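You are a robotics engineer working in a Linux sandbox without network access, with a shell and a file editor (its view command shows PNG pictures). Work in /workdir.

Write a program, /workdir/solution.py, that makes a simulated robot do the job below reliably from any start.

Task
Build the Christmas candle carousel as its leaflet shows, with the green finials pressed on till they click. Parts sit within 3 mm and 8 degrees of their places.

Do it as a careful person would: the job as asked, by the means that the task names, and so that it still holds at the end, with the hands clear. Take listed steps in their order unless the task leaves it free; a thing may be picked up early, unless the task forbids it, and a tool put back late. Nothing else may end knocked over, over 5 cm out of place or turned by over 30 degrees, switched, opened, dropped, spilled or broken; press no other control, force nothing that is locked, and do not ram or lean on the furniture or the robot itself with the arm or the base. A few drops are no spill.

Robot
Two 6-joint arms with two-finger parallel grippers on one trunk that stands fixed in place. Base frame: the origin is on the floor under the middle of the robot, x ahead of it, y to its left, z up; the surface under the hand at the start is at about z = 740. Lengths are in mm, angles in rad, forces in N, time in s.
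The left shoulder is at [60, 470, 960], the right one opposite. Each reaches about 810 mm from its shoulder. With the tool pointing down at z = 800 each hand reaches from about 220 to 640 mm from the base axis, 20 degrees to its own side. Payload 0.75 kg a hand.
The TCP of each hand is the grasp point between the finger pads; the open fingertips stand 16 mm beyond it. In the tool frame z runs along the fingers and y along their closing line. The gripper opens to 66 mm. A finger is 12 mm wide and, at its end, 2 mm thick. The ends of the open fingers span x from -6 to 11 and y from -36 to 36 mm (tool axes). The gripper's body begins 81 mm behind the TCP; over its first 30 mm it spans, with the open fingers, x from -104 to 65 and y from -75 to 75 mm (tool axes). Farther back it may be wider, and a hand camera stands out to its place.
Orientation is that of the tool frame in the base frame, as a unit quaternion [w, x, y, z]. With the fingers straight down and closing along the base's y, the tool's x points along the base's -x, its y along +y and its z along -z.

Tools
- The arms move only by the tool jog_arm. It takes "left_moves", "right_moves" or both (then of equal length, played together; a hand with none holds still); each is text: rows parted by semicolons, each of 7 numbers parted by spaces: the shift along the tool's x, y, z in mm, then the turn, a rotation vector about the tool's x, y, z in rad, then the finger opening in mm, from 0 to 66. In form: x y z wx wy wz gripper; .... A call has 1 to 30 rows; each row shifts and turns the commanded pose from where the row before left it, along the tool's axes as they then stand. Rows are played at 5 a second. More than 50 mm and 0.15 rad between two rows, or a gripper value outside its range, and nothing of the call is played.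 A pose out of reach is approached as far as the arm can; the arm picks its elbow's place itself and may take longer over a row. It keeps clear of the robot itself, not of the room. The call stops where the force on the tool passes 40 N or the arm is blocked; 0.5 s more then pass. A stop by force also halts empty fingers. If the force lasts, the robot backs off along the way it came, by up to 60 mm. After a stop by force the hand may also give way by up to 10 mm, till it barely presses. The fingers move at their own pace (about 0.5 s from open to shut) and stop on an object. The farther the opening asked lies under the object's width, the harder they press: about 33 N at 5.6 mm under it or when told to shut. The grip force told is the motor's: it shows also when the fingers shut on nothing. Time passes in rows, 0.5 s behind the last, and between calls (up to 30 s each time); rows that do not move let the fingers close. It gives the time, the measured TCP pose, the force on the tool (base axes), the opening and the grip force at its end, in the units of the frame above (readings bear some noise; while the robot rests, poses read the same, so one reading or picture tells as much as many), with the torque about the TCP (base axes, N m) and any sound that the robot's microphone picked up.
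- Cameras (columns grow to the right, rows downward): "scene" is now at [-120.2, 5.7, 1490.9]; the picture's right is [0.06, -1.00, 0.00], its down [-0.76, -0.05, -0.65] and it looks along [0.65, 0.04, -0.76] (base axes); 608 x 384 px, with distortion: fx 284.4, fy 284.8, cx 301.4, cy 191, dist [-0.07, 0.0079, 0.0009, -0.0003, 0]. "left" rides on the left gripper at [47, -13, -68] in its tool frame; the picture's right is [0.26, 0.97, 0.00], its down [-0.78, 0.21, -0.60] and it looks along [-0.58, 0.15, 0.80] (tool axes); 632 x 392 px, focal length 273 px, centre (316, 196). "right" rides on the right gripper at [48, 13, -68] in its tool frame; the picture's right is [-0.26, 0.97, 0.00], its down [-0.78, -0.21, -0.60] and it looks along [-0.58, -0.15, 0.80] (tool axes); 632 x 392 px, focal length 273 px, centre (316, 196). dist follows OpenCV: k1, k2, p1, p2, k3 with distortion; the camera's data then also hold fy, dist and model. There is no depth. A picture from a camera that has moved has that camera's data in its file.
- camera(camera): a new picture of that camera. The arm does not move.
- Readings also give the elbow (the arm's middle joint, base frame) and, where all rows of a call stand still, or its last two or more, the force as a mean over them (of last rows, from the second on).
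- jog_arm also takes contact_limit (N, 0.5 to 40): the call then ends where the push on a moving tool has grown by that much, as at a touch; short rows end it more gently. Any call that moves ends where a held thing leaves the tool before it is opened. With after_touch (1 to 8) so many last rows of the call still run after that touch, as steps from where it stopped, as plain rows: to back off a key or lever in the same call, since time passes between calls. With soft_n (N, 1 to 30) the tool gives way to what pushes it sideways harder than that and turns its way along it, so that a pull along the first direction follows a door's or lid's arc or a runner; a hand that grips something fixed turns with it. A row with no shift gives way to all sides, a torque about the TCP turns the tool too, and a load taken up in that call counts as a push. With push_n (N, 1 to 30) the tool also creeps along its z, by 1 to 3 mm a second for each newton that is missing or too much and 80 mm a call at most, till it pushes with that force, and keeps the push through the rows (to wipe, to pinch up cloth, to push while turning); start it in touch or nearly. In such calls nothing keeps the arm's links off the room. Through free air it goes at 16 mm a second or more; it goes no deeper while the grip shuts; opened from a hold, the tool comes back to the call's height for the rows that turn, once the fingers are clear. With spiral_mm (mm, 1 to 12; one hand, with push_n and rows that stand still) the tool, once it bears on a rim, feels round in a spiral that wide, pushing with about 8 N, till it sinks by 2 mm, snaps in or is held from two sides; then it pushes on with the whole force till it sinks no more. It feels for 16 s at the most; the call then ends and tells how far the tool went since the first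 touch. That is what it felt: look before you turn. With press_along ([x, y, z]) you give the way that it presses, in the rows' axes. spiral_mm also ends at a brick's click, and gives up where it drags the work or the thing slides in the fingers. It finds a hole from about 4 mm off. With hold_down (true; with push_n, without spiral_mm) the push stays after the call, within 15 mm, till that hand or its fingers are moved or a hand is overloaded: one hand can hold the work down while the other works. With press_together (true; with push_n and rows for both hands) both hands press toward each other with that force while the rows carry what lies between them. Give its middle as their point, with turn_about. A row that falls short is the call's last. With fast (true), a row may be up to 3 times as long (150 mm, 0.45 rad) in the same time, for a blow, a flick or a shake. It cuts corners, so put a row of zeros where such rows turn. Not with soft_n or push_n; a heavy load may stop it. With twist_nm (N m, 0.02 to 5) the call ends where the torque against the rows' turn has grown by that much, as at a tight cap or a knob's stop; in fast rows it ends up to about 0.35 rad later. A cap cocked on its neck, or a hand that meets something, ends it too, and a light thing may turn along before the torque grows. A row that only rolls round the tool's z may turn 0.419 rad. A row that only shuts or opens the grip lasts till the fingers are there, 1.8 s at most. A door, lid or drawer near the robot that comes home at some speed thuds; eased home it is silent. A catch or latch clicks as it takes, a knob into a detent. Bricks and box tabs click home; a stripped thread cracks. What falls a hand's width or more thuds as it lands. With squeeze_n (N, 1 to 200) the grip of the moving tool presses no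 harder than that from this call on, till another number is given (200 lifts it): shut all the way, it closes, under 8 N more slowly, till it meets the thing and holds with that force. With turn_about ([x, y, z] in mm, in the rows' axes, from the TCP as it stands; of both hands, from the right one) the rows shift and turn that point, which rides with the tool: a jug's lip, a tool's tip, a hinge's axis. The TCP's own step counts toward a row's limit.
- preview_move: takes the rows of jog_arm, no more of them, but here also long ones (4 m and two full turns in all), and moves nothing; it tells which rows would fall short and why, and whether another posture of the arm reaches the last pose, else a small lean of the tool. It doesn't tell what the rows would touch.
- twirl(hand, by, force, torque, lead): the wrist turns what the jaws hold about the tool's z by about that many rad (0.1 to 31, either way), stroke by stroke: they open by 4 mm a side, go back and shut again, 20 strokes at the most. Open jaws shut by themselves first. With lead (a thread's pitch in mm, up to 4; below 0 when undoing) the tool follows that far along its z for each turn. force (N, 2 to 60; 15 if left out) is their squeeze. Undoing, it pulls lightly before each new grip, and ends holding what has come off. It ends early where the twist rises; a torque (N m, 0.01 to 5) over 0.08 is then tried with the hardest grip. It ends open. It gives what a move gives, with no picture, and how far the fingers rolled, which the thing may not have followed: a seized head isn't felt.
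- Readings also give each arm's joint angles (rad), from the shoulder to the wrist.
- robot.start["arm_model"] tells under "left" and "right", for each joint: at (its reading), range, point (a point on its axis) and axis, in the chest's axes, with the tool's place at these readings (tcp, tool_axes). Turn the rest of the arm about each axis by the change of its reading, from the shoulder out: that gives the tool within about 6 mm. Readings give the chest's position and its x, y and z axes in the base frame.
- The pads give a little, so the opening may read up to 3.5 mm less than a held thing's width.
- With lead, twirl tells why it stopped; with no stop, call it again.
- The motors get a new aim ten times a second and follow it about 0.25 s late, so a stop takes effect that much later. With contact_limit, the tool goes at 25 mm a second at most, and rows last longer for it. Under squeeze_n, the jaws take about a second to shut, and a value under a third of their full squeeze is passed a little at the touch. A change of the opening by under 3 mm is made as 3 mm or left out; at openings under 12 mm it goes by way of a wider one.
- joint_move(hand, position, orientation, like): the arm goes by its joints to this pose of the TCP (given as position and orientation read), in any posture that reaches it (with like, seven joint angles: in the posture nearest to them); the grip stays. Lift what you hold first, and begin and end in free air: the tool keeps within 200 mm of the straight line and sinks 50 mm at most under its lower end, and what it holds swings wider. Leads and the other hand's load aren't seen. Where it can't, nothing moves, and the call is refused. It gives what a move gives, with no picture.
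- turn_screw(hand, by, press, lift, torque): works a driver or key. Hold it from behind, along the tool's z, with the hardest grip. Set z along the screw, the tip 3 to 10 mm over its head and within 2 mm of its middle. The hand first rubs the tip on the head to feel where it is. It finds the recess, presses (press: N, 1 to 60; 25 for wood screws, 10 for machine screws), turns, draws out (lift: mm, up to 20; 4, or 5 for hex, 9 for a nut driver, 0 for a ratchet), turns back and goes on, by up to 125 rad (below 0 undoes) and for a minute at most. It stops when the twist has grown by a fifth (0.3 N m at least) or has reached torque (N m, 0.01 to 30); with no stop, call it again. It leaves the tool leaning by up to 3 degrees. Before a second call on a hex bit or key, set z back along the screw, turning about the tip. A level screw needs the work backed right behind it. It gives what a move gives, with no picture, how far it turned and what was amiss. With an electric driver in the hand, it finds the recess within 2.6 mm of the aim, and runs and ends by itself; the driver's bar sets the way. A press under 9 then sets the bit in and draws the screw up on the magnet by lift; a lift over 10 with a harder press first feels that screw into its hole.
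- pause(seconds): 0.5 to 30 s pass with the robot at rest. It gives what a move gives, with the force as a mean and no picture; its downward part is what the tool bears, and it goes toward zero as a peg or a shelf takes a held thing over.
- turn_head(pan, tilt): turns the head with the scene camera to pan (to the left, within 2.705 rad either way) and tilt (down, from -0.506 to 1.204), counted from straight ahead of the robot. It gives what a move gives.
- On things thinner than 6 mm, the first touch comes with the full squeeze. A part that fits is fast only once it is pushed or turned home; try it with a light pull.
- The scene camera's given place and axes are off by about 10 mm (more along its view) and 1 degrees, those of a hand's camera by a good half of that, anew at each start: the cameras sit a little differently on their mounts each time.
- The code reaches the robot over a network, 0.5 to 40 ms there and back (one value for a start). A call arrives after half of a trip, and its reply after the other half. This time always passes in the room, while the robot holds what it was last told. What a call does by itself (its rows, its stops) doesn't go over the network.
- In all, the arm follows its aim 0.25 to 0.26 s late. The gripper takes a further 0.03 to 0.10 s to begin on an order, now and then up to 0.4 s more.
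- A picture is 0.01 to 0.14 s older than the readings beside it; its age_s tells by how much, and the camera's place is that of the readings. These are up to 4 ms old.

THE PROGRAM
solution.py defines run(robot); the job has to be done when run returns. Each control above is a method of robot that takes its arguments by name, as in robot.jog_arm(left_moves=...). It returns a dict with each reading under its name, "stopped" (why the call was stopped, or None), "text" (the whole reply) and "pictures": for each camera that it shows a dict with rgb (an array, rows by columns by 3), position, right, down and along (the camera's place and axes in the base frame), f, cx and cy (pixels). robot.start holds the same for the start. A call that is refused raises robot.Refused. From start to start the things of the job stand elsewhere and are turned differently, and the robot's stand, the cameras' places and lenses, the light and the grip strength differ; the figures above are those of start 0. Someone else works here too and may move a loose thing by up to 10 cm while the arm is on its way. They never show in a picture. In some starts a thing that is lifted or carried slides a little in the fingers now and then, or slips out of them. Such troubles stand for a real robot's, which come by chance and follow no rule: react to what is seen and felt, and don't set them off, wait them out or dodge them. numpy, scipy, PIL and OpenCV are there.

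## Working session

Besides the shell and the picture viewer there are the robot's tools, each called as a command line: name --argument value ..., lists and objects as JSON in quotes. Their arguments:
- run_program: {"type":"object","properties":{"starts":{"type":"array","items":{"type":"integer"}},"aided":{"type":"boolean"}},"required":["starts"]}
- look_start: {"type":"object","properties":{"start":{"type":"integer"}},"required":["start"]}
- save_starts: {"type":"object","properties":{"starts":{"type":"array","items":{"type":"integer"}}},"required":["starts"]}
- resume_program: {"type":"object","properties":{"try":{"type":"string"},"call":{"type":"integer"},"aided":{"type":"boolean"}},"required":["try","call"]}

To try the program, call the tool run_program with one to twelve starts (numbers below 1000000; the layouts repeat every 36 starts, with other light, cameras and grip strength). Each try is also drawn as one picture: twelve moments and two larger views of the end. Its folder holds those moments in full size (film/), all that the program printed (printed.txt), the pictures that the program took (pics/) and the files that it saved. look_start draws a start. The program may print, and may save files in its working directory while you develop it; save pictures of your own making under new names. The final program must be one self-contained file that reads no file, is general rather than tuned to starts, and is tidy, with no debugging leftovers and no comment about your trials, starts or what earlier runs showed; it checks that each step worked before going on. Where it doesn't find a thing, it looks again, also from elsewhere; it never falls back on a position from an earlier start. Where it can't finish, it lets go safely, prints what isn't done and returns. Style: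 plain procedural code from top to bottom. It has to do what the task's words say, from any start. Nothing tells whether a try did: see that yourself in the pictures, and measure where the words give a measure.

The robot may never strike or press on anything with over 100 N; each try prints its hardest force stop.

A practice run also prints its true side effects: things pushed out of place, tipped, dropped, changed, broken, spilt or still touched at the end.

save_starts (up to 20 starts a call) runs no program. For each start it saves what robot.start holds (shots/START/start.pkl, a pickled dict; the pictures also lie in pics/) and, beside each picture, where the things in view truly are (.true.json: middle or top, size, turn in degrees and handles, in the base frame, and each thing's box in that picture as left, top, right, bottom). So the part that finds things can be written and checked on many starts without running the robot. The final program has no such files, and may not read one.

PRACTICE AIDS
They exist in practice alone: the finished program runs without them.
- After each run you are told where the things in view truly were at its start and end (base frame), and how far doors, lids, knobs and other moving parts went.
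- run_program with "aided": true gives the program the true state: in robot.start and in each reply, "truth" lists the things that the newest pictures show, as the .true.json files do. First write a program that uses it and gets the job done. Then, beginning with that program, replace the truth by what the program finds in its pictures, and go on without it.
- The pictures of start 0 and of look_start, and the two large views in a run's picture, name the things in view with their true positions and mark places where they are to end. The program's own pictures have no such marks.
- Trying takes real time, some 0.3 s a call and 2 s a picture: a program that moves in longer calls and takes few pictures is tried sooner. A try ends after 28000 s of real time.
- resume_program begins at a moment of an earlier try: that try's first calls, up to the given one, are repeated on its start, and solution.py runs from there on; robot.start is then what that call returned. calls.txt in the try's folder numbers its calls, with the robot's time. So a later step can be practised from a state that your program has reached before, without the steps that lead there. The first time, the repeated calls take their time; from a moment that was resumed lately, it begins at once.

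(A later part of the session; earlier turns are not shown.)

View /workdir/tmp/a.png

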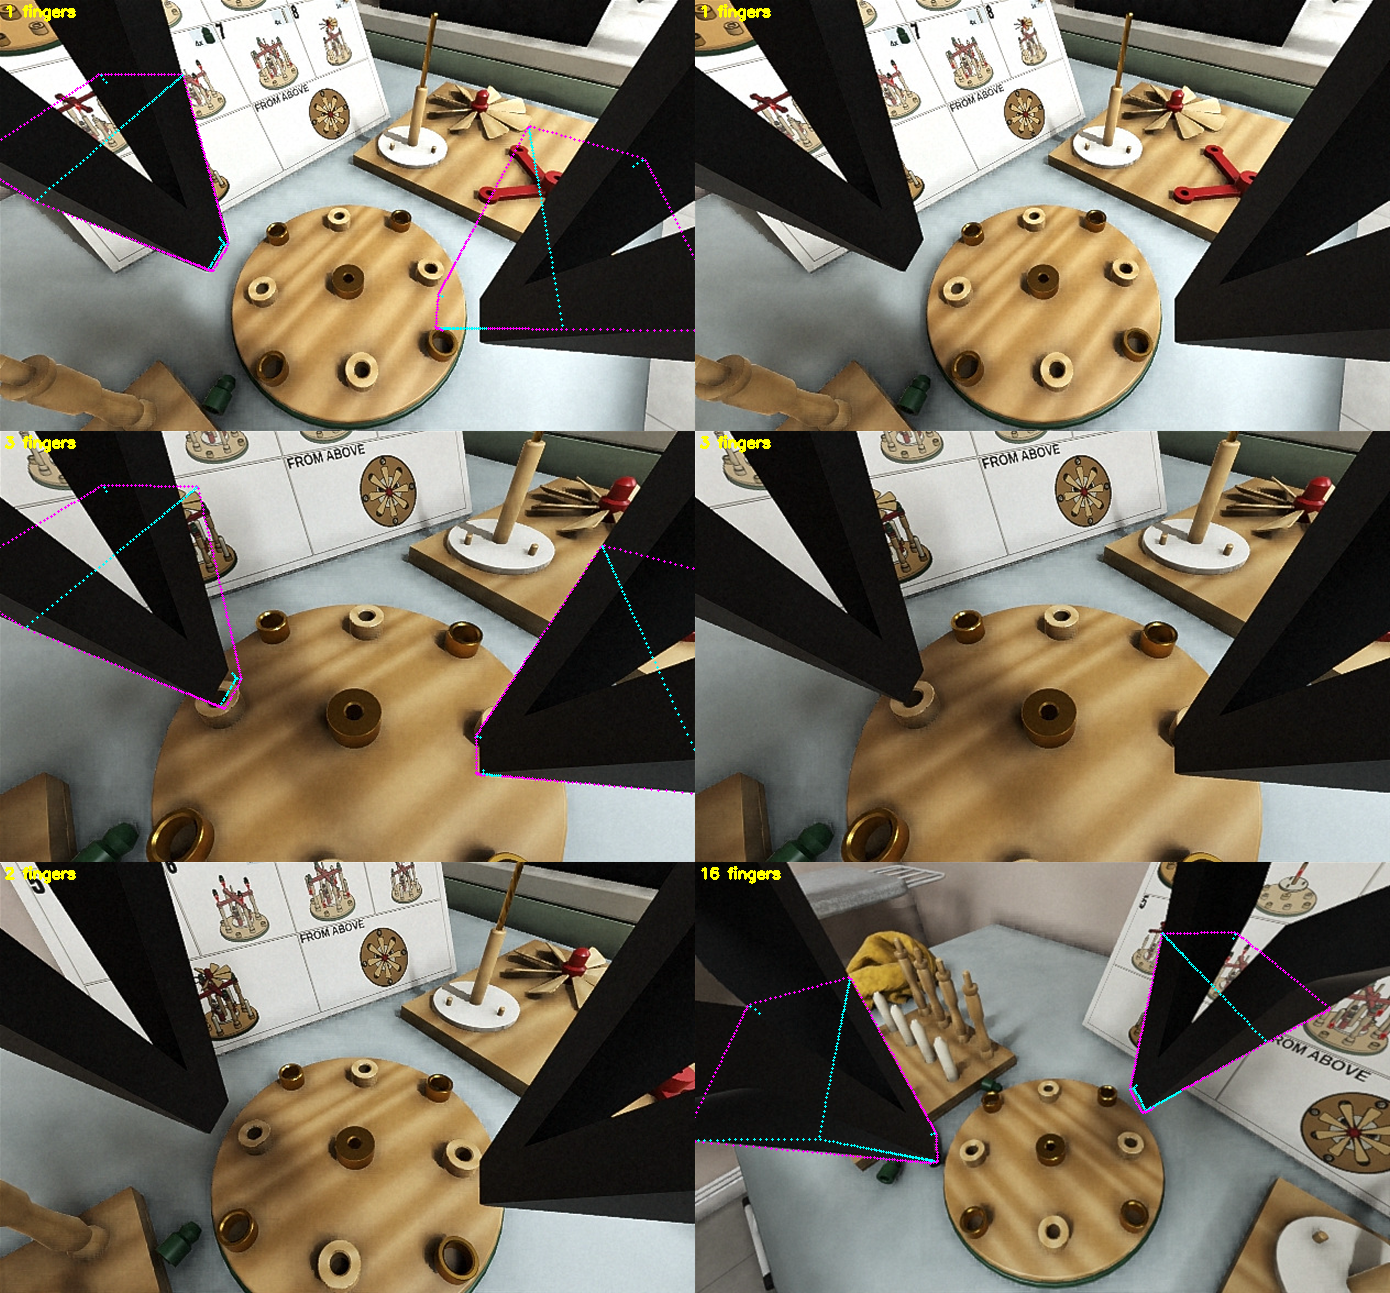

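```bash
cd /workdir && cat src/c_vision.py src/g_look.py; cat dev/common.py
```

```text
# ---------------------------------------------------------------- fitting shapes to pictures

EDGE_NOISE = 1.3  # pixels by which one edge point may be off
BLOOM = 0.6  # pixels by which a thing may look too stout or too slim


def edge_signs():
    """For two colours: the rgb weights that grow from the first to the second, or zeros if none do."""
    signs = np.zeros((8, 8, 3), np.float32)
    for others, colour, sign in (([WOOD, YELLOW, GREEN, PALE, CREAM, BLACK, UNKNOWN], RED, (1.5, -2.5, 0.5)),
                                 ([WOOD, YELLOW, PALE, CREAM, UNKNOWN], GREEN, (-2.4, 2.0, -0.8)),
                                 ([PALE], WOOD, (1.5, 0.3, -2.0)), ([PALE, CREAM], YELLOW, (1.0, 0.3, -2.2)),
                                 ([WOOD], CREAM, (-2.0, 0, 3.4)),
                                 ([WOOD, PALE, CREAM, UNKNOWN], BLACK, (-0.7, -0.7, -0.7))):
        signs[others, colour], signs[colour, others] = sign, np.negative(sign)
    return signs


EDGE_SIGN = edge_signs()


def node(T, shape=None, parent=None, **more):
    """A thing or a camera: its pose T counts from its parent's."""
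    return dict(T=T, shape=shape, parent=parent, **more)


def world(item):
    return item['T'] if item['parent'] is None else world(item['parent']) @ item['T']


def hang(item, parent, T):
    """Gives the item this parent and this pose in the room."""
    item.update(parent=parent, T=T if parent is None else inverse(world(parent)) @ T)


def among(item, items):
    return any(item is other for other in items)


def lineage(item):
    return [] if item is None else [item] + lineage(item['parent'])


def project(view, points):
    """Pixels of points given in the camera's axes."""
    return points[..., :2] / np.maximum(points[..., 2:], 1.0) * view['f'] + view['centre']


def sight(view, pixels):
    """Directions, in the camera's axes, in which pixels look."""
    flat = (np.asarray(pixels, float) - view['centre']) / view['f']
    return unit(np.concatenate([flat, np.ones(flat.shape[:-1] + (1,))], -1))


def lookup(image, pixels, outside=0):
    """Values of an image at a 2-d array of pixels."""
    return cv2.remap(image, pixels.astype(np.float32), None, cv2.INTER_LINEAR,
                     borderMode=cv2.BORDER_CONSTANT, borderValue=(outside,) * 4)


def cast(shape, eye, rays):
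    """Distance and colour of what rays from the eye meet first, all in the shape's axes."""
    depth = np.full(len(rays), np.inf)
    colour = np.full(len(rays), UNKNOWN)
    if len(shape['cones']):
        x, y, r0, z0, r1, z1, paint = shape['cones'].T
        middle = np.c_[x, y, (z0 + z1) / 2] - eye
        reach = np.maximum(r0, r1) ** 2 + (z1 - z0) ** 2 / 4
        i, j = np.nonzero((middle ** 2).sum(1) - (rays @ middle.T) ** 2 < reach)
        d, slope = rays[i], ((r1 - r0) / (z1 - z0))[j]
        ex, ey, er = eye[0] - x[j], eye[1] - y[j], r0[j] + slope * (eye[2] - z0[j])
        a = d[:, 0] ** 2 + d[:, 1] ** 2 - (slope * d[:, 2]) ** 2 + 1e-14
        b = ex * d[:, 0] + ey * d[:, 1] - er * slope * d[:, 2]
        square = b * b - a * (ex * ex + ey * ey - er * er)
        t = (np.sqrt(np.abs(square)) * [[-1], [1]] - b) / a
        share = (eye[2] + t * d[:, 2] - z0[j]) / (z1 - z0)[j]
        t = np.where((square > 0) & (share >= 0) & (share <= 1) & (t > 0), t, np.inf).min(0)
        order = np.argsort(-t)[np.isinf(t).sum():]
        depth[i[order]], colour[i[order]] = t[order], paint[j[order]]
    for planes, paint in shape['blocks']:
        rate = rays @ planes[:, :3].T + 1e-12
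        t = -(planes[:, :3] @ eye + planes[:, 3]) / rate
        enter, leave = np.where(rate < 0, t, -np.inf).max(1), np.where(rate > 0, t, np.inf).min(1)
        hit = (enter < leave) & (enter > 0) & (enter < depth)
        depth[hit], colour[hit] = enter[hit], paint
    return depth, colour


def cast_all(view, things, rays):
    """Distance, colour and number of the thing that each of a camera's rays meets first."""
    depth = np.full(len(rays), np.inf)
    colour, owner = np.full(len(rays), UNKNOWN), np.full(len(rays), -1)
    camera = world(view)
    for number, thing in enumerate(things):
        T = inverse(world(thing)) @ camera
        local = rays @ T[:3, :3].T
        middle = thing['shape']['middle'] - T[:3, 3]
        near = np.nonzero(middle @ middle - (local @ middle) ** 2 < thing['shape']['reach'] ** 2)[0]
        if len(near):
            t, paint = cast(thing['shape'], T[:3, 3], local[near])
            first = t < depth[near]
            depth[near[first]], colour[near[first]], owner[near[first]] = t[first], paint[first], number
    return depth, colour, owner


def spread(counts):
    """For runs of the given lengths: each member's run, and its place from 0 to 1 in that run."""
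    run = np.repeat(np.arange(len(counts)), counts)
    return run, (np.arange(len(run)) - (np.cumsum(counts) - counts)[run] + 0.5) / counts[run]


def outline(shape, eye, spacing):
    """Points and tangents on all lines of a shape that may show as edges from the eye."""
    lines = shape['lines']
    if len(shape['cones']):
        x, y, r0, z0, r1, z1 = shape['cones'].T[:6]
        cosine = (r0 + (r1 - r0) / (z1 - z0) * (eye[2] - z0)) / (np.hypot(eye[0] - x, eye[1] - y) + 1e-9)
        grazed = (np.abs(cosine) < 1) & (z1 > z0 + 0.1)
        for sign in (-1, 1):
            a = np.arctan2(eye[1] - y, eye[0] - x) + sign * np.arccos(np.clip(cosine, -1, 1))
            c, s = np.cos(a), np.sin(a)
            lines = np.r_[lines, np.c_[x + r0 * c, y + r0 * s, z0, x + r1 * c, y + r1 * s, z1][grazed]]
    span = lines[:, 3:] - lines[:, :3]
    run, share = spread(np.round(np.linalg.norm(span, axis=1) / spacing).astype(int))
    points, tangents = lines[run, :3] + span[run] * share[:, None], unit(span[run])
    run, share = spread(np.round(2 * np.pi * shape['rims'][:, 2] / spacing).astype(int))
    x, y, r, z, out0, up0, out1, up1, sharp = shape['rims'][run].T
    c, s = np.cos(2 * np.pi * share), np.sin(2 * np.pi * share)
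    out, up = (eye[0] - x) * c + (eye[1] - y) * s - r, eye[2] - z
    front0, front1 = out0 * out + up0 * up > 0, out1 * out + up1 * up > 0
    shows = np.where(sharp > 0, front0 | front1, front0 != front1)
    return (np.r_[points, np.c_[x + r * c, y + r * s, z][shows]],
            np.r_[tangents, np.c_[-s, c, 0 * c][shows]])


def edges_of(view, thing, scene, gap=3.0):
    """The edge points of a thing that a view should show, with the colours on both sides."""
    T = inverse(world(view)) @ world(thing)
    eye = inverse(T)[:3, 3]
    distance = max(np.linalg.norm(thing['shape']['middle'] - eye), 70)
    local, tangents = outline(thing['shape'], eye, gap * distance / view['f'])
    points = apply(T, local)
    pixels = project(view, points)
    keep = (points[:, 2] > 25) & in_sight(view, pixels)
    local, points, pixels = local[keep], points[keep], pixels[keep]
    normals = unit(project(view, points + tangents[keep] @ T[:3, :3].T * 0.05) - pixels)[:, ::-1] * [1, -1]
    depth, colour, owner = cast_all(view, scene, sight(view, np.r_[pixels - normals, pixels + normals]))
    distance = np.linalg.norm(points, axis=1)
    behind, colour = depth.reshape(2, -1) - distance, colour.reshape(2, -1)
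    own = owner.reshape(2, -1) == [other is thing for other in scene].index(True)
    slack = 3 + distance / 60
    own &= np.abs(behind) < slack
    keep = (behind.min(0) > -slack) & own.any(0)
    crease = (colour[0] == colour[1]) & (behind.max(0) < slack)
    return dict(local=local[keep], normals=normals[keep], colours=colour.T[keep], crease=crease[keep],
                outward=[1, -1] @ own[:, keep])


def value_at(image, pixels):
    places = np.clip(pixels + 0.5, 0, np.array(image.shape[::-1]) - 1).astype(int)
    return image[places[..., 1], places[..., 0]]


def in_sight(view, pixels):
    return value_at(view['free'], pixels)


def edge_strength(change, colours):
    """How well colour changes across edges (edges by places by rgb) agree with the expected colours."""
    size = np.linalg.norm(change, axis=-1)
    expected = EDGE_SIGN[colours[:, 0], colours[:, 1]]
    signed = np.einsum('npc,nc->np', change, expected)
    faint = (colours == CREAM).any(1, keepdims=True)
    return np.where(expected.any(1)[:, None], np.clip(signed, 0, size * (1 + faint)), size)


def find_edges(view, edges, pixels, reach):
    """How far along its normal each edge point's match lies, and how distinct it is."""
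    steps = np.arange(-reach - 1, reach + 1.01, 0.5)
    places = pixels[:, None] + edges['normals'][:, None] * steps[:, None]
    profile = cv2.remap(view['smooth'], places.astype(np.float32), None, cv2.INTER_CUBIC)
    change = (profile[:, 2:] - profile[:, :-2]) / (profile.mean((1, 2), keepdims=True) + 25)
    strength = edge_strength(change, edges['colours'])
    before, here, after = strength[:, :-2], strength[:, 1:-1], strength[:, 2:]
    steps = steps[2:-2]
    merit = np.where((here >= before) & (here > after), np.sqrt(here) * np.exp(-0.7 * (steps / reach) ** 2), 0)
    best = (np.arange(len(pixels)), merit.argmax(1))
    bend = np.minimum(before[best] - 2 * here[best] + after[best], -1e-9)
    offset = steps[best[1]] + np.clip(0.25 * (before[best] - after[best]) / bend, -0.25, 0.25)
    return offset, np.clip((here[best] - 0.03) / 0.12, 0, 1) * (merit[best] > 0)


def fit(views, things, free, scene=(), reaches=(6, 4, 3, 2, 2)):
    """Moves the free nodes, given as (node, spread of shift and turn in its own axes), till
    the edges of the things lie on those in the views. Notes in each thing which share of
    its edges was found, and returns the covariance of the free poses."""
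    scene = list(things) + [other for other in scene if not among(other, things)]
    priors = [item['T'].copy() for item, _ in free]
    stiffness = np.zeros((6 * len(free),) * 2)
    for k, (_, sigma) in enumerate(free):
        sigma = np.asarray(sigma, float)
        stiffness[6 * k:6 * k + 6, 6 * k:6 * k + 6] = np.linalg.inv(sigma if sigma.ndim == 2 else np.diag(sigma ** 2))
    normal = stiffness
    for reach in reaches:
        matches = []
        for view in views:
            for thing in things:
                edges = edges_of(view, thing, scene, 4.0 if reach > 3 else 2.5)
                if len(edges['local']):
                    pixels = project(view, apply(inverse(world(view)) @ world(thing), edges['local']))
                    offset, weight = find_edges(view, edges, pixels, reach)
                    matches.append((view, thing, edges, (pixels * edges['normals']).sum(1) + offset, weight))
        for softness in (0.6, 0.35, 0.25):
            for thing in things:
                thing.update(edge_count=0, edge_hits=0.0, share=0.0)
            normal = stiffness.copy()
            pull = -stiffness @ np.concatenate([between(prior, item['T']) for prior, (item, _) in zip(priors, free)])
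            for view, thing, edges, found, weight in matches:
                to_camera = inverse(world(view))
                points = apply(to_camera @ world(thing), edges['local'])
                n = edges['normals']
                miss = found - (project(view, points) * n).sum(1)
                slope = np.c_[n, -(n * points[:, :2]).sum(1) / points[:, 2]] * view['f'] / points[:, 2:]
                rows = np.zeros((len(n), len(pull)))
                for k, (item, _) in enumerate(free):
                    sign = among(item, lineage(thing)) - among(item, lineage(view))
                    if sign:
                        T = to_camera @ world(item)
                        rows[:, 6 * k:6 * k + 3] = sign * slope @ T[:3, :3]
                        rows[:, 6 * k + 3:6 * k + 6] = sign * np.cross(points - T[:3, 3], slope) @ T[:3, :3]
                worth = np.where(edges['crease'], 0.4, 1.0)
                trust = worth * weight / (1 + (miss / (softness * reach)) ** 2) / EDGE_NOISE ** 2
                swell = trust * edges['outward']
                weighted = rows.T * trust - np.outer(swell @ rows, swell) / (np.abs(swell).sum() + BLOOM ** -2)
                normal += weighted @ rows
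                pull += weighted @ miss
                thing['edge_count'] += worth.sum()
                thing['edge_hits'] += (worth * np.minimum(2 * weight, 1) * (np.abs(miss) < 1)).sum()
                thing['share'] = thing['edge_hits'] / thing['edge_count']
            step = np.linalg.solve(normal, pull)
            for k, (item, _) in enumerate(free):
                item['T'] = item['T'] @ twist(step[6 * k:6 * k + 6])
    return np.linalg.inv(normal)


def edge_scores(view, edges, pixels):
    """Mean distinctness of edges at other places (edges by places by 2)."""
    n = edges['normals'].astype(np.float32)[:, None]
    change = lookup(view['across'], pixels) * n[..., :1] + lookup(view['downward'], pixels) * n[..., 1:]
    worth = np.where(edges['crease'], 0.4, 1.0)
    return worth @ np.minimum(edge_strength(change, edges['colours']) / 0.12, 1) / worth.sum()


def colour_bits(image):
    """For each pixel, one bit for every colour that it may be."""
    hue, strength, light = np.moveaxis(cv2.cvtColor(image + 2, cv2.COLOR_RGB2HSV), -1, 0)
    tinted = strength * light > 7
    masks = {RED: tinted & (np.abs(wrap(hue + 5, 360)) < 18) & (strength > 0.24),
             GREEN: (strength * light > 3) & (np.abs(hue - 127) < 51) & (strength > 0.18),
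             BLACK: (light < 40) | (light < 85) & (strength < 0.35),
             YELLOW: (np.abs(hue - 42) < 11) & (strength > 0.62),
             WOOD: tinted & (np.abs(hue - 33) < 18) & (strength > 0.21),
             CREAM: (np.abs(hue - 34) < 20) & (strength > 0.09) & (strength < 0.47) & (light > 35),
             PALE: (strength < 0.4) & (light > 35)}
    return sum(mask.astype(np.uint8) << colour for colour, mask in masks.items())


def make_view(rgb, f, centre, T, parent=None):
    """A picture with its camera, prepared for the search for edges."""
    image = rgb.astype(np.float32)
    smooth, soft = cv2.GaussianBlur(image, (0, 0), 0.7), cv2.GaussianBlur(image, (0, 0), 1.2)
    level = cv2.GaussianBlur(image.mean(2), (0, 0), 3)[..., None] + 25
    free = np.zeros(rgb.shape[:2], bool)
    free[4:-4, 4:-4] = True
    return node(T, None, parent, f=f, centre=np.array(centre, float), free=free, smooth=smooth,
                colours=colour_bits(smooth), across=cv2.Sobel(soft, cv2.CV_32F, 1, 0) / 8 / level,
                downward=cv2.Sobel(soft, cv2.CV_32F, 0, 1) / 8 / level)
# ---------------------------------------------------------------- looking

def table_tint(view):
    """The camera's colour cast, from the grey table."""
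    pixels = project(view, apply(inverse(world(view)), grid(range(260, 660, 10), range(-420, 420, 10), [TABLE_TOP])))
    colours = lookup(view['smooth'], pixels[in_sight(view, pixels)][None])[0]
    colours = colours[colours[:, 1] > 0.5 * np.percentile(colours[:, 1], 90)]
    colours = colours / colours.mean(1, keepdims=True)
    return np.median(colours[colours[:, 2] >= np.percentile(colours[:, 2], 92) - 0.06], 0)


def look_from_head(robot):
    picture = robot.camera(camera='scene')['pictures']['scene']
    lens = np.array([[picture['f'], 0, picture['cx']], [0, picture.get('fy', picture['f']), picture['cy']], [0, 0, 1]])
    ideal = lens.copy()
    ideal[1, 1] = picture['f']
    T = shift(picture['position'])
    T[:3, :3] = Rotation.from_matrix(np.c_[picture['right'], picture['down'], picture['along']]).as_matrix()
    rgb = cv2.undistort(picture['rgb'], lens, np.array(picture.get('dist', np.zeros(5))), None, ideal)
    optics = picture['f'], (picture['cx'] - 0.5, picture['cy'] - 0.5), T
    rgb = rgb / table_tint(make_view(rgb, *optics))
    view = make_view(rgb, *optics)
    dbg_view(view, rgb, None)
    return view


def look(arm, masked=True):
    """A picture of the hand's camera. Its parent is the tool, on which a held thing then hangs too."""
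    picture = arm['robot'].camera(camera=arm['name'])['pictures'][arm['name']]
    tool = node(tool_at(arm, arm['q']), finger_shape(arm['width']))
    rgb = picture['rgb'] / arm['tint']
    view = make_view(rgb, picture['f'], (picture['cx'] - 0.5, picture['cy'] - 0.5), arm['mount'], tool)
    if arm['held'] is not None:
        arm['held']['parent'] = tool
    if masked:
        view['free'] &= ~covered_by(view, [dict(tool, shape=finger_shape(arm['width'], 0.9))], 3)
    dbg_view(view, rgb, arm)
    return view


def outlooks(arm, target, ranges, banks=(0,)):
    """Places of the hand's camera that have the target in the free middle of the picture, with joints and ranges."""
    eye = arm['mount'][:3, 3]
    spin, tilt, bank, distance, bent = grid(around(24), np.arange(-0.52, 0.95, 0.17), banks, ranges, (1, -1)).T
    poses = (shift(target) @ rz(spin) @ ry(-tilt) @ rx(bank) @ POINTING_DOWN
             @ shift(-eye - np.outer(distance, unit([0, 0, 55] - eye))))
    return apply(poses, eye), joints_for(arm, poses, bent), distance


def viewpoint(arm, target, ranges, slope, azimuth=None, others=(), ignored=(), sights=None):
    """Joint readings from which the hand's camera sees the target from one of the ranges, looking down by about this
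    slope and, if given, along about one of these azimuths. The others are further things to keep clear of, and the
    ignored ones do not count as hiding the sights."""
    eyes, q, distance = outlooks(arm, target, ranges)
    gaze = unit(target - eyes)
    cost = (strain(arm, q, steering=False) + 4 * (np.arcsin(-gaze[:, 2]) - slope) ** 2
            + np.abs(distance - ranges[0]) / 80 + 0.1 * np.abs(q - arm['q']).sum(1))
    if azimuth is not None:
        cost += 2 * (wrap(heading(gaze)[:, None] - np.ravel(azimuth)) ** 2).min(1)
    few = np.argsort(cost)[:min(400, np.isfinite(cost).sum())]
    if len(few):
        things = obstacles() + list(others) + arm_bulk(other_arm(arm))
        gap = np.min([room(arm, q[few], width, things, None, 12) for width in (arm['width'], 66)], 0)
        cost = cost[few] + np.where(gap < 7, np.inf, 0.15 * (12 - gap))
        for aim in [target] if sights is None else sights:
            line = aim + np.linspace(0.08, 0.9, 32)[:, None, None] * (eyes[few] - aim)
            cost += 0.5 * (6 - distances(line, obstacles(*ignored) + list(others), 6).min(0))
        if np.isfinite(cost.min()):
            return q[few[cost.argmin()]]
    raise Trouble('the %s hand has no view of the place' % arm['name'])


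def look_at(arm, target, ranges, slope, azimuth=None, **more):
    travel(arm, viewpoint(arm, target, ranges, slope, azimuth, **more))
    grip(arm, 66)
    return look(arm)


def view_of(target, ranges, slope, **more):
    """A view of the target from the free hand that gets there more easily."""
    for arm in sorted(ARMS, key=lambda arm: length(arm['shoulder'] - target)):
        if arm['held'] is None:
            with suppress(Trouble):
                park(other_arm(arm))
                return look_at(arm, target, ranges, slope, **more)
    raise Trouble('neither hand has a view of the place')
import sys,pickle,glob,os,time,json
sys.path.insert(0,'/workdir/tmp');sys.path.insert(0,'/workdir')
def dbg(*a): pass
def angle(a,b): return np.arccos(np.clip((unit(a)*unit(b)).sum(-1),-1,1))
dbg_view=dbg_draw=dbg_save=dbg
for f in sorted(glob.glob('/workdir/src/*.py')): exec(compile(open(f).read(),f,'exec'))
np.set_printoptions(precision=2,suppress=True,linewidth=200)
from showlog import mosaic
exec(open('/workdir/dev/draw.py').read())
def truth(s):
    seen={}
    for f in glob.glob(f'/workdir/shots/{s%36}/pics/*.true.json'):
        for t in json.load(open(f))['things']: seen[t['name'],tuple(t['centre'])]=t
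    return list(seen.values())
def rundir(r):
    if '_' not in str(r): return sorted(glob.glob(f'/workdir/runs/*_start{r}'))[-1]
    a,b=r.split('_');return glob.glob(f'/workdir/runs/{int(a):03d}_*start{b}')[0]
def load(r):
    global D
    D=pickle.load(open(rundir(r)+'/log.pkl','rb'));return D
def restore(k=-1):
    if isinstance(k,str): k=[i for i,s in enumerate(D['states']) if s[0].startswith(k)][-1]
    a,t,s=pickle.loads(D['states'][k][2]);ARMS[:]=a;THINGS[:]=t;SURROUNDINGS[:]=s
    for t in THINGS: t['shape']=SHAPES[t['kind']];t.setdefault('rescues',0);t.setdefault('presses',0)
    for t in every('base'): t.setdefault('home',node(t['T']))
def getview(i,T=None):
    d=D['views'][i];rgb=cv2.imdecode(d['jpg'],1)
    if d['arm'] is None: v=make_view(rgb,d['f'],d['centre'],d['T'] if T is None else T)
    else:
        if isinstance(T,str): T=tool_at(ARMS[d['arm']=='right'],d['q'])@d['mount']
        tool=node((d['T'] if T is None else T)@inverse(d['mount']),finger_shape(d['width']))
        v=make_view(rgb,d['f'],d['centre'],d['mount'],tool);v['free']&=~covered_by(v,[dict(tool,shape=finger_shape(d['width'],.9))],3)
    v['rgb']=rgb;v['id']=i;return v
```

```bash
cd /workdir && cat src/b_shapes.py src/d_arm.py; cat dev/ed.py
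```

```text
# ---------------------------------------------------------------- shapes of the things

UNKNOWN, WOOD, YELLOW, RED, GREEN, PALE, BLACK, CREAM = range(8)
TABLE_TOP, BOARD = 740.0, 18.0


def make_shape(lathes=(), blocks=(), bulk=()):
    """A shape of upright turned pieces and eight-cornered blocks. A piece is (x, y, profile); its profile runs
    upward on the outside in rows (radius, height), with a colour where a new one begins. The bulk is what the hands
    keep clear of: upright rounded boxes (x, y, half length, half width, radius, bottom, top)."""
    cones, rims, lines, solids = [], [], [], []
    corners = [(x + s * (a + r), y + s * (b + r), z) for x, y, a, b, r, *ends in bulk for s, z in zip((-1, 1), ends)]
    for x, y, profile in lathes:
        paint, last = UNKNOWN, None
        for low, high in zip(profile, profile[1:]):
            (r0, z0), (r1, z1) = low[:2], high[:2]
            paint = low[2] if len(low) > 2 else paint
            facing = unit([z1 - z0, r0 - r1])
            cones.append((x, y, r0, z0, r1, z1 if abs(z1 - z0) > 0.02 else z0 + 0.02, paint))
            if last is not None:
                rims.append((x, y, r0, z0, *last, *facing, len(low) > 2 or last @ facing < 0.6))
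            last = facing
            corners += [(x - r1, y - r1, z1), (x + r1, y + r1, z1)]
    for points, paint in blocks:
        lines += [np.r_[points[i], points[i + step]] for i in range(8) for step in (1, 2, 4) if not i & step]
        corners += list(points)
        solids.append((ConvexHull(points).equations, paint))
    low, high = np.min(corners, 0), np.max(corners, 0)
    return dict(cones=np.reshape(cones, (-1, 7)), rims=np.reshape(rims, (-1, 9)), lines=np.reshape(lines, (-1, 6)),
                blocks=solids, bulk=np.reshape(bulk, (-1, 7)), middle=(low + high) / 2, reach=length(high - low) / 2)


def posts(places, radius, bottom, top):
    return [(x, y, 0, 0, radius, bottom, top) for x, y in places]


def slab(half_x, half_y, bottom, top, colour=None):
    """A box; one without a colour is only a space to keep out of."""
    blocks = [] if colour is None else [(grid((-half_x, half_x), (-half_y, half_y), (bottom, top)), colour)]
    return make_shape(blocks=blocks, bulk=[(0, 0, half_x, half_y, 0, bottom, top)])


def turned(profile, stages, lathes=(), blocks=(), bulk=()):
    """A shape round one turned piece, whose bulk is given in stages (radius, bottom, top)."""
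    return make_shape([(0, 0, profile), *lathes], blocks, [(0, 0, 0, 0, *stage) for stage in stages] + list(bulk))


def collars(places, outer, inner, top, colour):
    return [(x, y, [(0, 18.3, colour), (outer, 18.3), (outer, top), (inner, top), (inner, 18.3)]) for x, y in places]


SOCKETS, CUPS, PEGS = ring(73.5, 4, np.pi / 4), ring(89, 4), ring(31, 3)
BLADE = np.array([(r, s * half, z) for r, half in ((12, 3.2), (74, 15)) for s in (-1, 1) for z in (-0.6, 0.6)])

SHAPES = dict(
    base=turned([(0, 0, GREEN), (103.6, 0), (104.6, 2), (104.6, 9.5), (101.7, 10.5, WOOD), (101.7, 17.3), (100.7, 18.3),
                 (0, 18.3)], [(104.6, 0, 10.5), (101.7, 10.5, 18.3), (13.8, 18, 31)],
                collars([(0, 0)], 13.75, 4.2, 31.1, YELLOW) + collars(SOCKETS, 11.4, 5.25, 31.1, WOOD)
                + collars(CUPS, 10.2, 8.25, 31.5, YELLOW),
                bulk=posts(SOCKETS, 11.4, 18, 31) + posts(CUPS, 10.2, 18, 31.5)),
    rack=slab(107, 107, 0, BOARD, WOOD),
    board=slab(149.5, 139, 0, BOARD, WOOD),
    leaflet=make_shape(blocks=[(grid((0, 1), (-215, 215), (0, 304)), PALE)], bulk=[(25, 0, 25, 215, 10, 0, 314)]),
    platform=turned([(0, -18, YELLOW), (2, -18), (3.5, -16.5), (3.5, -5.9, PALE), (46, -5.9), (46, 0), (6.85, 0, WOOD),
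                     (6.85, 77), (5.85, 78), (2.75, 78, YELLOW), (2.75, 150), (1.75, 151), (0, 151)],
                    [(46, -6, 0), (7, 0, 78), (3, 78, 151)],
                    [(x, y, [(0, 0, WOOD), (2.75, 0), (2.75, 8.4), (1.75, 9.4), (0, 9.4)]) for x, y in PEGS],
                    bulk=posts(PEGS, 3, 0, 9.4)),
    singer=turned([(0, 0, RED), (9.5, 0), (8.6, 26), (6.5, 28.8, PALE), (7.6, 29.2), (7.6, 32), (4.6, 32.6, WOOD),
                   (6.3, 35.2), (6.3, 37.7), (5, 41.3, BLACK), (7.4, 41.3), (7.4, 42.8), (5.3, 42.8), (5.8, 50),
                   (0, 50)], [(9.5, 0, 28), (7.6, 28, 50)]),
    pillar=turned([(0, 0, WOOD), (3, 0), (4.5, 1.5), (4.5, 11), (9.1, 11), (9.1, 18.3), (6.3, 23.5), (7.95, 32),
                   (7.7, 39), (6, 56), (5.9, 67.4), (8.3, 73.8), (8.5, 99.3), (7, 103.5), (9, 108), (9, 111.5),
                   (3.9, 111.5), (3.9, 127.5), (2.4, 129), (0, 129)], [(4.5, 0, 11), (9, 11, 111.5), (4, 111.5, 129)]),
    cross=turned([(0, 0, RED), (12.5, 0), (12.5, 21.7), (4, 21.7), (4, 0)], [(12.5, 0, 22)],
                 [(x, y, [(0, 0, RED), (11, 0), (11, 7.5), (4.5, 7.5), (4.5, 0)]) for x, y in ring(73.5, 4)],
                 [(apply(rz(a), grid((8, 66), (-7, 7), (0, 7))), RED) for a in around(4)],
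                 posts(ring(73.5, 4), 11, 0, 7.5) + [(0, 0, 70, 7, 0, 0, 7), (0, 0, 7, 70, 0, 0, 7)]),
    finial=turned([(0, 9, BLACK), (4.8, 9), (4.8, 0, GREEN), (8.5, 0), (8.1, 11), (5.6, 14), (7, 17.5), (4.9, 22),
                   (0, 24)], [(8.5, 0, 12), (7, 12, 24)]),
    candle=turned([(0, 0, CREAM), (5.5, 0), (7, 1.6), (7, 65.3), (3.1, 72.8), (0, 73)], [(7, 0, 68), (4, 68, 75)]),
    rotor=turned([(0, 0, RED), (12.9, 0), (12.9, 14.9), (9, 17.2), (8.8, 31), (5.4, 34.7), (0, 37)],
                 [(75, 0, 14.5), (9, 14.5, 37)],
                 blocks=[(apply(rise(7.2) @ rz(a) @ rx(0.455), BLADE), WOOD) for a in around(8)]))

PAD_X, FINGERTIP, EMPTY = 2.5, 16.0, 3.0


def finger_shape(width, longer=0.0):
    """The two wedges at the ends of the fingers at this opening, in the tool's axes, or these drawn out longer."""
    sections = (((4.8, 0, FINGERTIP), (20, 5.1, -30)), ((4.8, 1.65, FINGERTIP), (15.3, 24, -30)))
    wedge = np.array([((PAD_X if z > 0 else 0.5) + s * half, width / 2 + y, z)
                      for s in (-1, 1) for face in sections for half, y, z in face])
    wedge[1::2] += longer * (wedge[1::2] - wedge[::2])
    return make_shape(blocks=[(wedge * [1, side, 1], BLACK) for side in (-1, 1)])
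# ---------------------------------------------------------------- the arms' geometry

UPPER_ARM, FOREARM, HAND = np.array([59.55, 0, 300]), 300.0, 199.75
LOWEST = np.array([-2.0, -1.8, 0.04, -3.05, -1.83, -3.05])
HIGHEST = np.array([2.0, 1.25, 2.85, 3.05, 2.2, 3.05])
PARKED = np.array([0.0, -0.75, 2.0, 0.0, 1.6, 0.0])
POINTING_DOWN = ry(np.pi)
GIVE = np.array([0, 5, 2.5, 15, 9.5, 0]) * 1e-6  # rad for each N mm on a joint
SWEEP = np.array([550, 550, 400, 150, 200, 80])  # about how many mm the hand moves for each rad of a joint
ARMS, THINGS, SURROUNDINGS, SOUNDS, FAILED_HOLDS = [], [], [], [], []


def make_arm(robot, name, side):
    mount = shift([48.8, -12.5 * side, -67.7]) @ rz(-0.26 * side) @ ry(-0.638) @ rz(np.pi / 2)
    return dict(robot=robot, name=name, side=side, shoulder=np.array([60, 470.0 * side, 960]), mount=mount,
                tint=np.ones(3), footing=np.eye(4), offsets=np.zeros(6), flange=np.eye(4), trim=np.eye(4), fixes=[],
                command=None, opening=66.0, held=None)


def other_arm(arm):
    return ARMS[arm is ARMS[0]]


def links(arm, q):
    """Poses of shoulder, elbow, wrist and tool at the joint angles q."""
    q = np.moveaxis(np.asarray(q, float), -1, 0)
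    shoulder = shift(arm['shoulder']) @ rz(q[0]) @ ry(q[1])
    elbow = shoulder @ shift(UPPER_ARM) @ ry(q[2])
    wrist = elbow @ rise(FOREARM) @ rz(q[3]) @ ry(q[4])
    return shoulder, elbow, wrist, wrist @ rise(HAND) @ rz(q[5])


def tool_at(arm, q):
    """Where the calibrated tool is when the joints read q."""
    return arm['trim'] @ arm['footing'] @ links(arm, q + arm['offsets'])[3] @ arm['flange']


def joints_for(arm, T, bent):
    """Joint readings that bring the tool to T with the wrist bent this way (1 or -1); the arm is straight if T is
    out of reach."""
    T = inverse(arm['trim'] @ arm['footing']) @ T @ inverse(arm['flange'])
    wrist = T[..., :3, 3] - HAND * T[..., :3, 2] - arm['shoulder']
    upper, kink = length(UPPER_ARM), np.arctan2(UPPER_ARM[0], UPPER_ARM[2])
    bend = np.arccos(np.clip((length(wrist) ** 2 - upper ** 2 - FOREARM ** 2) / (2 * upper * FOREARM), -1, 1))
    pitch = (np.arctan2(length(wrist[..., :2]), wrist[..., 2])
             - np.arctan2(FOREARM * np.sin(bend), upper + FOREARM * np.cos(bend)))
    rest = ry(-pitch - bend) @ rz(-heading(wrist)) @ T
    return np.stack([heading(wrist), pitch - kink, bend + kink,
                     np.arctan2(bent * rest[..., 1, 2], bent * rest[..., 0, 2]), bent * lean(rest),
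                     np.arctan2(bent * rest[..., 2, 1], -bent * rest[..., 2, 0])], -1) - arm['offsets']


def wrist_bent(arm, q):
    return np.sign(q[..., 4] + arm['offsets'][4])


def strain(arm, q, steering=True):
    """A cost of joint angles, endless where they are of no use. Steering needs a bent wrist."""
    margin = np.minimum(q - LOWEST, HIGHEST - q).min(-1)
    bend, wrist = q[..., 2] - 0.2, np.abs(q[..., 4] + arm['offsets'][4]) if steering else 1.0
    cost = (3 * np.maximum(0.25 - margin, 0) + 2 * np.maximum(0.6 - bend, 0) + 4 * np.maximum(0.55 - wrist, 0)
            + 0.1 * q[..., 3] ** 2 + 0.03 * q[..., 5] ** 2)
    return np.where((margin > 0.07) & (bend > 0.27) & (wrist > 0.3), cost, np.inf)


def joint_lines(arm, q):
    """A point on each joint's axis, and the axes."""
    shoulder, elbow, wrist, tool = (T[:3] for T in links(arm, q))
    return (np.array([shoulder[:, 3]] * 2 + [elbow[:, 3]] + [wrist[:, 3]] * 3),
            np.array([(0, 0, 1), shoulder[:, 1], elbow[:, 1], elbow[:, 2], wrist[:, 1], tool[:, 2]]))


def levers(arm, q, point=(0, 0, 0)):
    """How far a point of the tool moves for a turn of each joint."""
    places, axes = joint_lines(arm, q)
    return np.cross(axes, apply(links(arm, q)[3], point) - places)


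def play_of(arm, q):
    """How far each joint's command lies off its reading under the arm's weight, and the friction's share to
    either side of that."""
    places, axes = joint_lines(arm, q)
    torque = np.zeros(6)
    for mass, middle, joints in ((0.8, places[3] + 90 * axes[5], 6), (0.75, (places[2] + places[3]) / 2, 3),
                                 (0.8, 0.3 * places[1] + 0.7 * places[2], 2)):
        torque[:joints] += (np.cross(middle - places[:joints], [0, 0, -0.00981 * mass]) * axes[:joints]).sum(1)
    sag = [0, -4.3, 0, 0, -0.3, 0] - torque * [0, 2.85, 1.45, 13, 6, 0]
    friction = [2.3, 10.2, 4.0, 2.1, 2.8, 1.8] + np.abs(torque) * [0, 1.4, 0, 0, 0, 0]
    return sag / 1000, friction / 1000
import re,glob
def path(f): return glob.glob('/workdir/src/%s_*.py'%f)[0] if len(f)==1 else f
def sub(f,a,b,n=1):
    f=path(f);s=open(f).read();assert a in s,(f,a);open(f,'w').write(s.replace(a,b,n))
def redef(f,name,new=''):
    f=path(f);s=open(f).read();i=re.search(r'^def %s\('%name,s,re.M).start();j=re.search(r'\n\n\n(?=\S)|\Z',s[i:]).end()+i
    open(f,'w').write((s[:i]+(new.strip('\n')+'\n\n\n' if new else '')+s[j:]).rstrip('\n')+'\n')
def add(f,new):
    f=path(f);s=open(f).read();open(f,'w').write(s.rstrip('\n')+'\n\n\n'+new.strip('\n')+'\n')
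```

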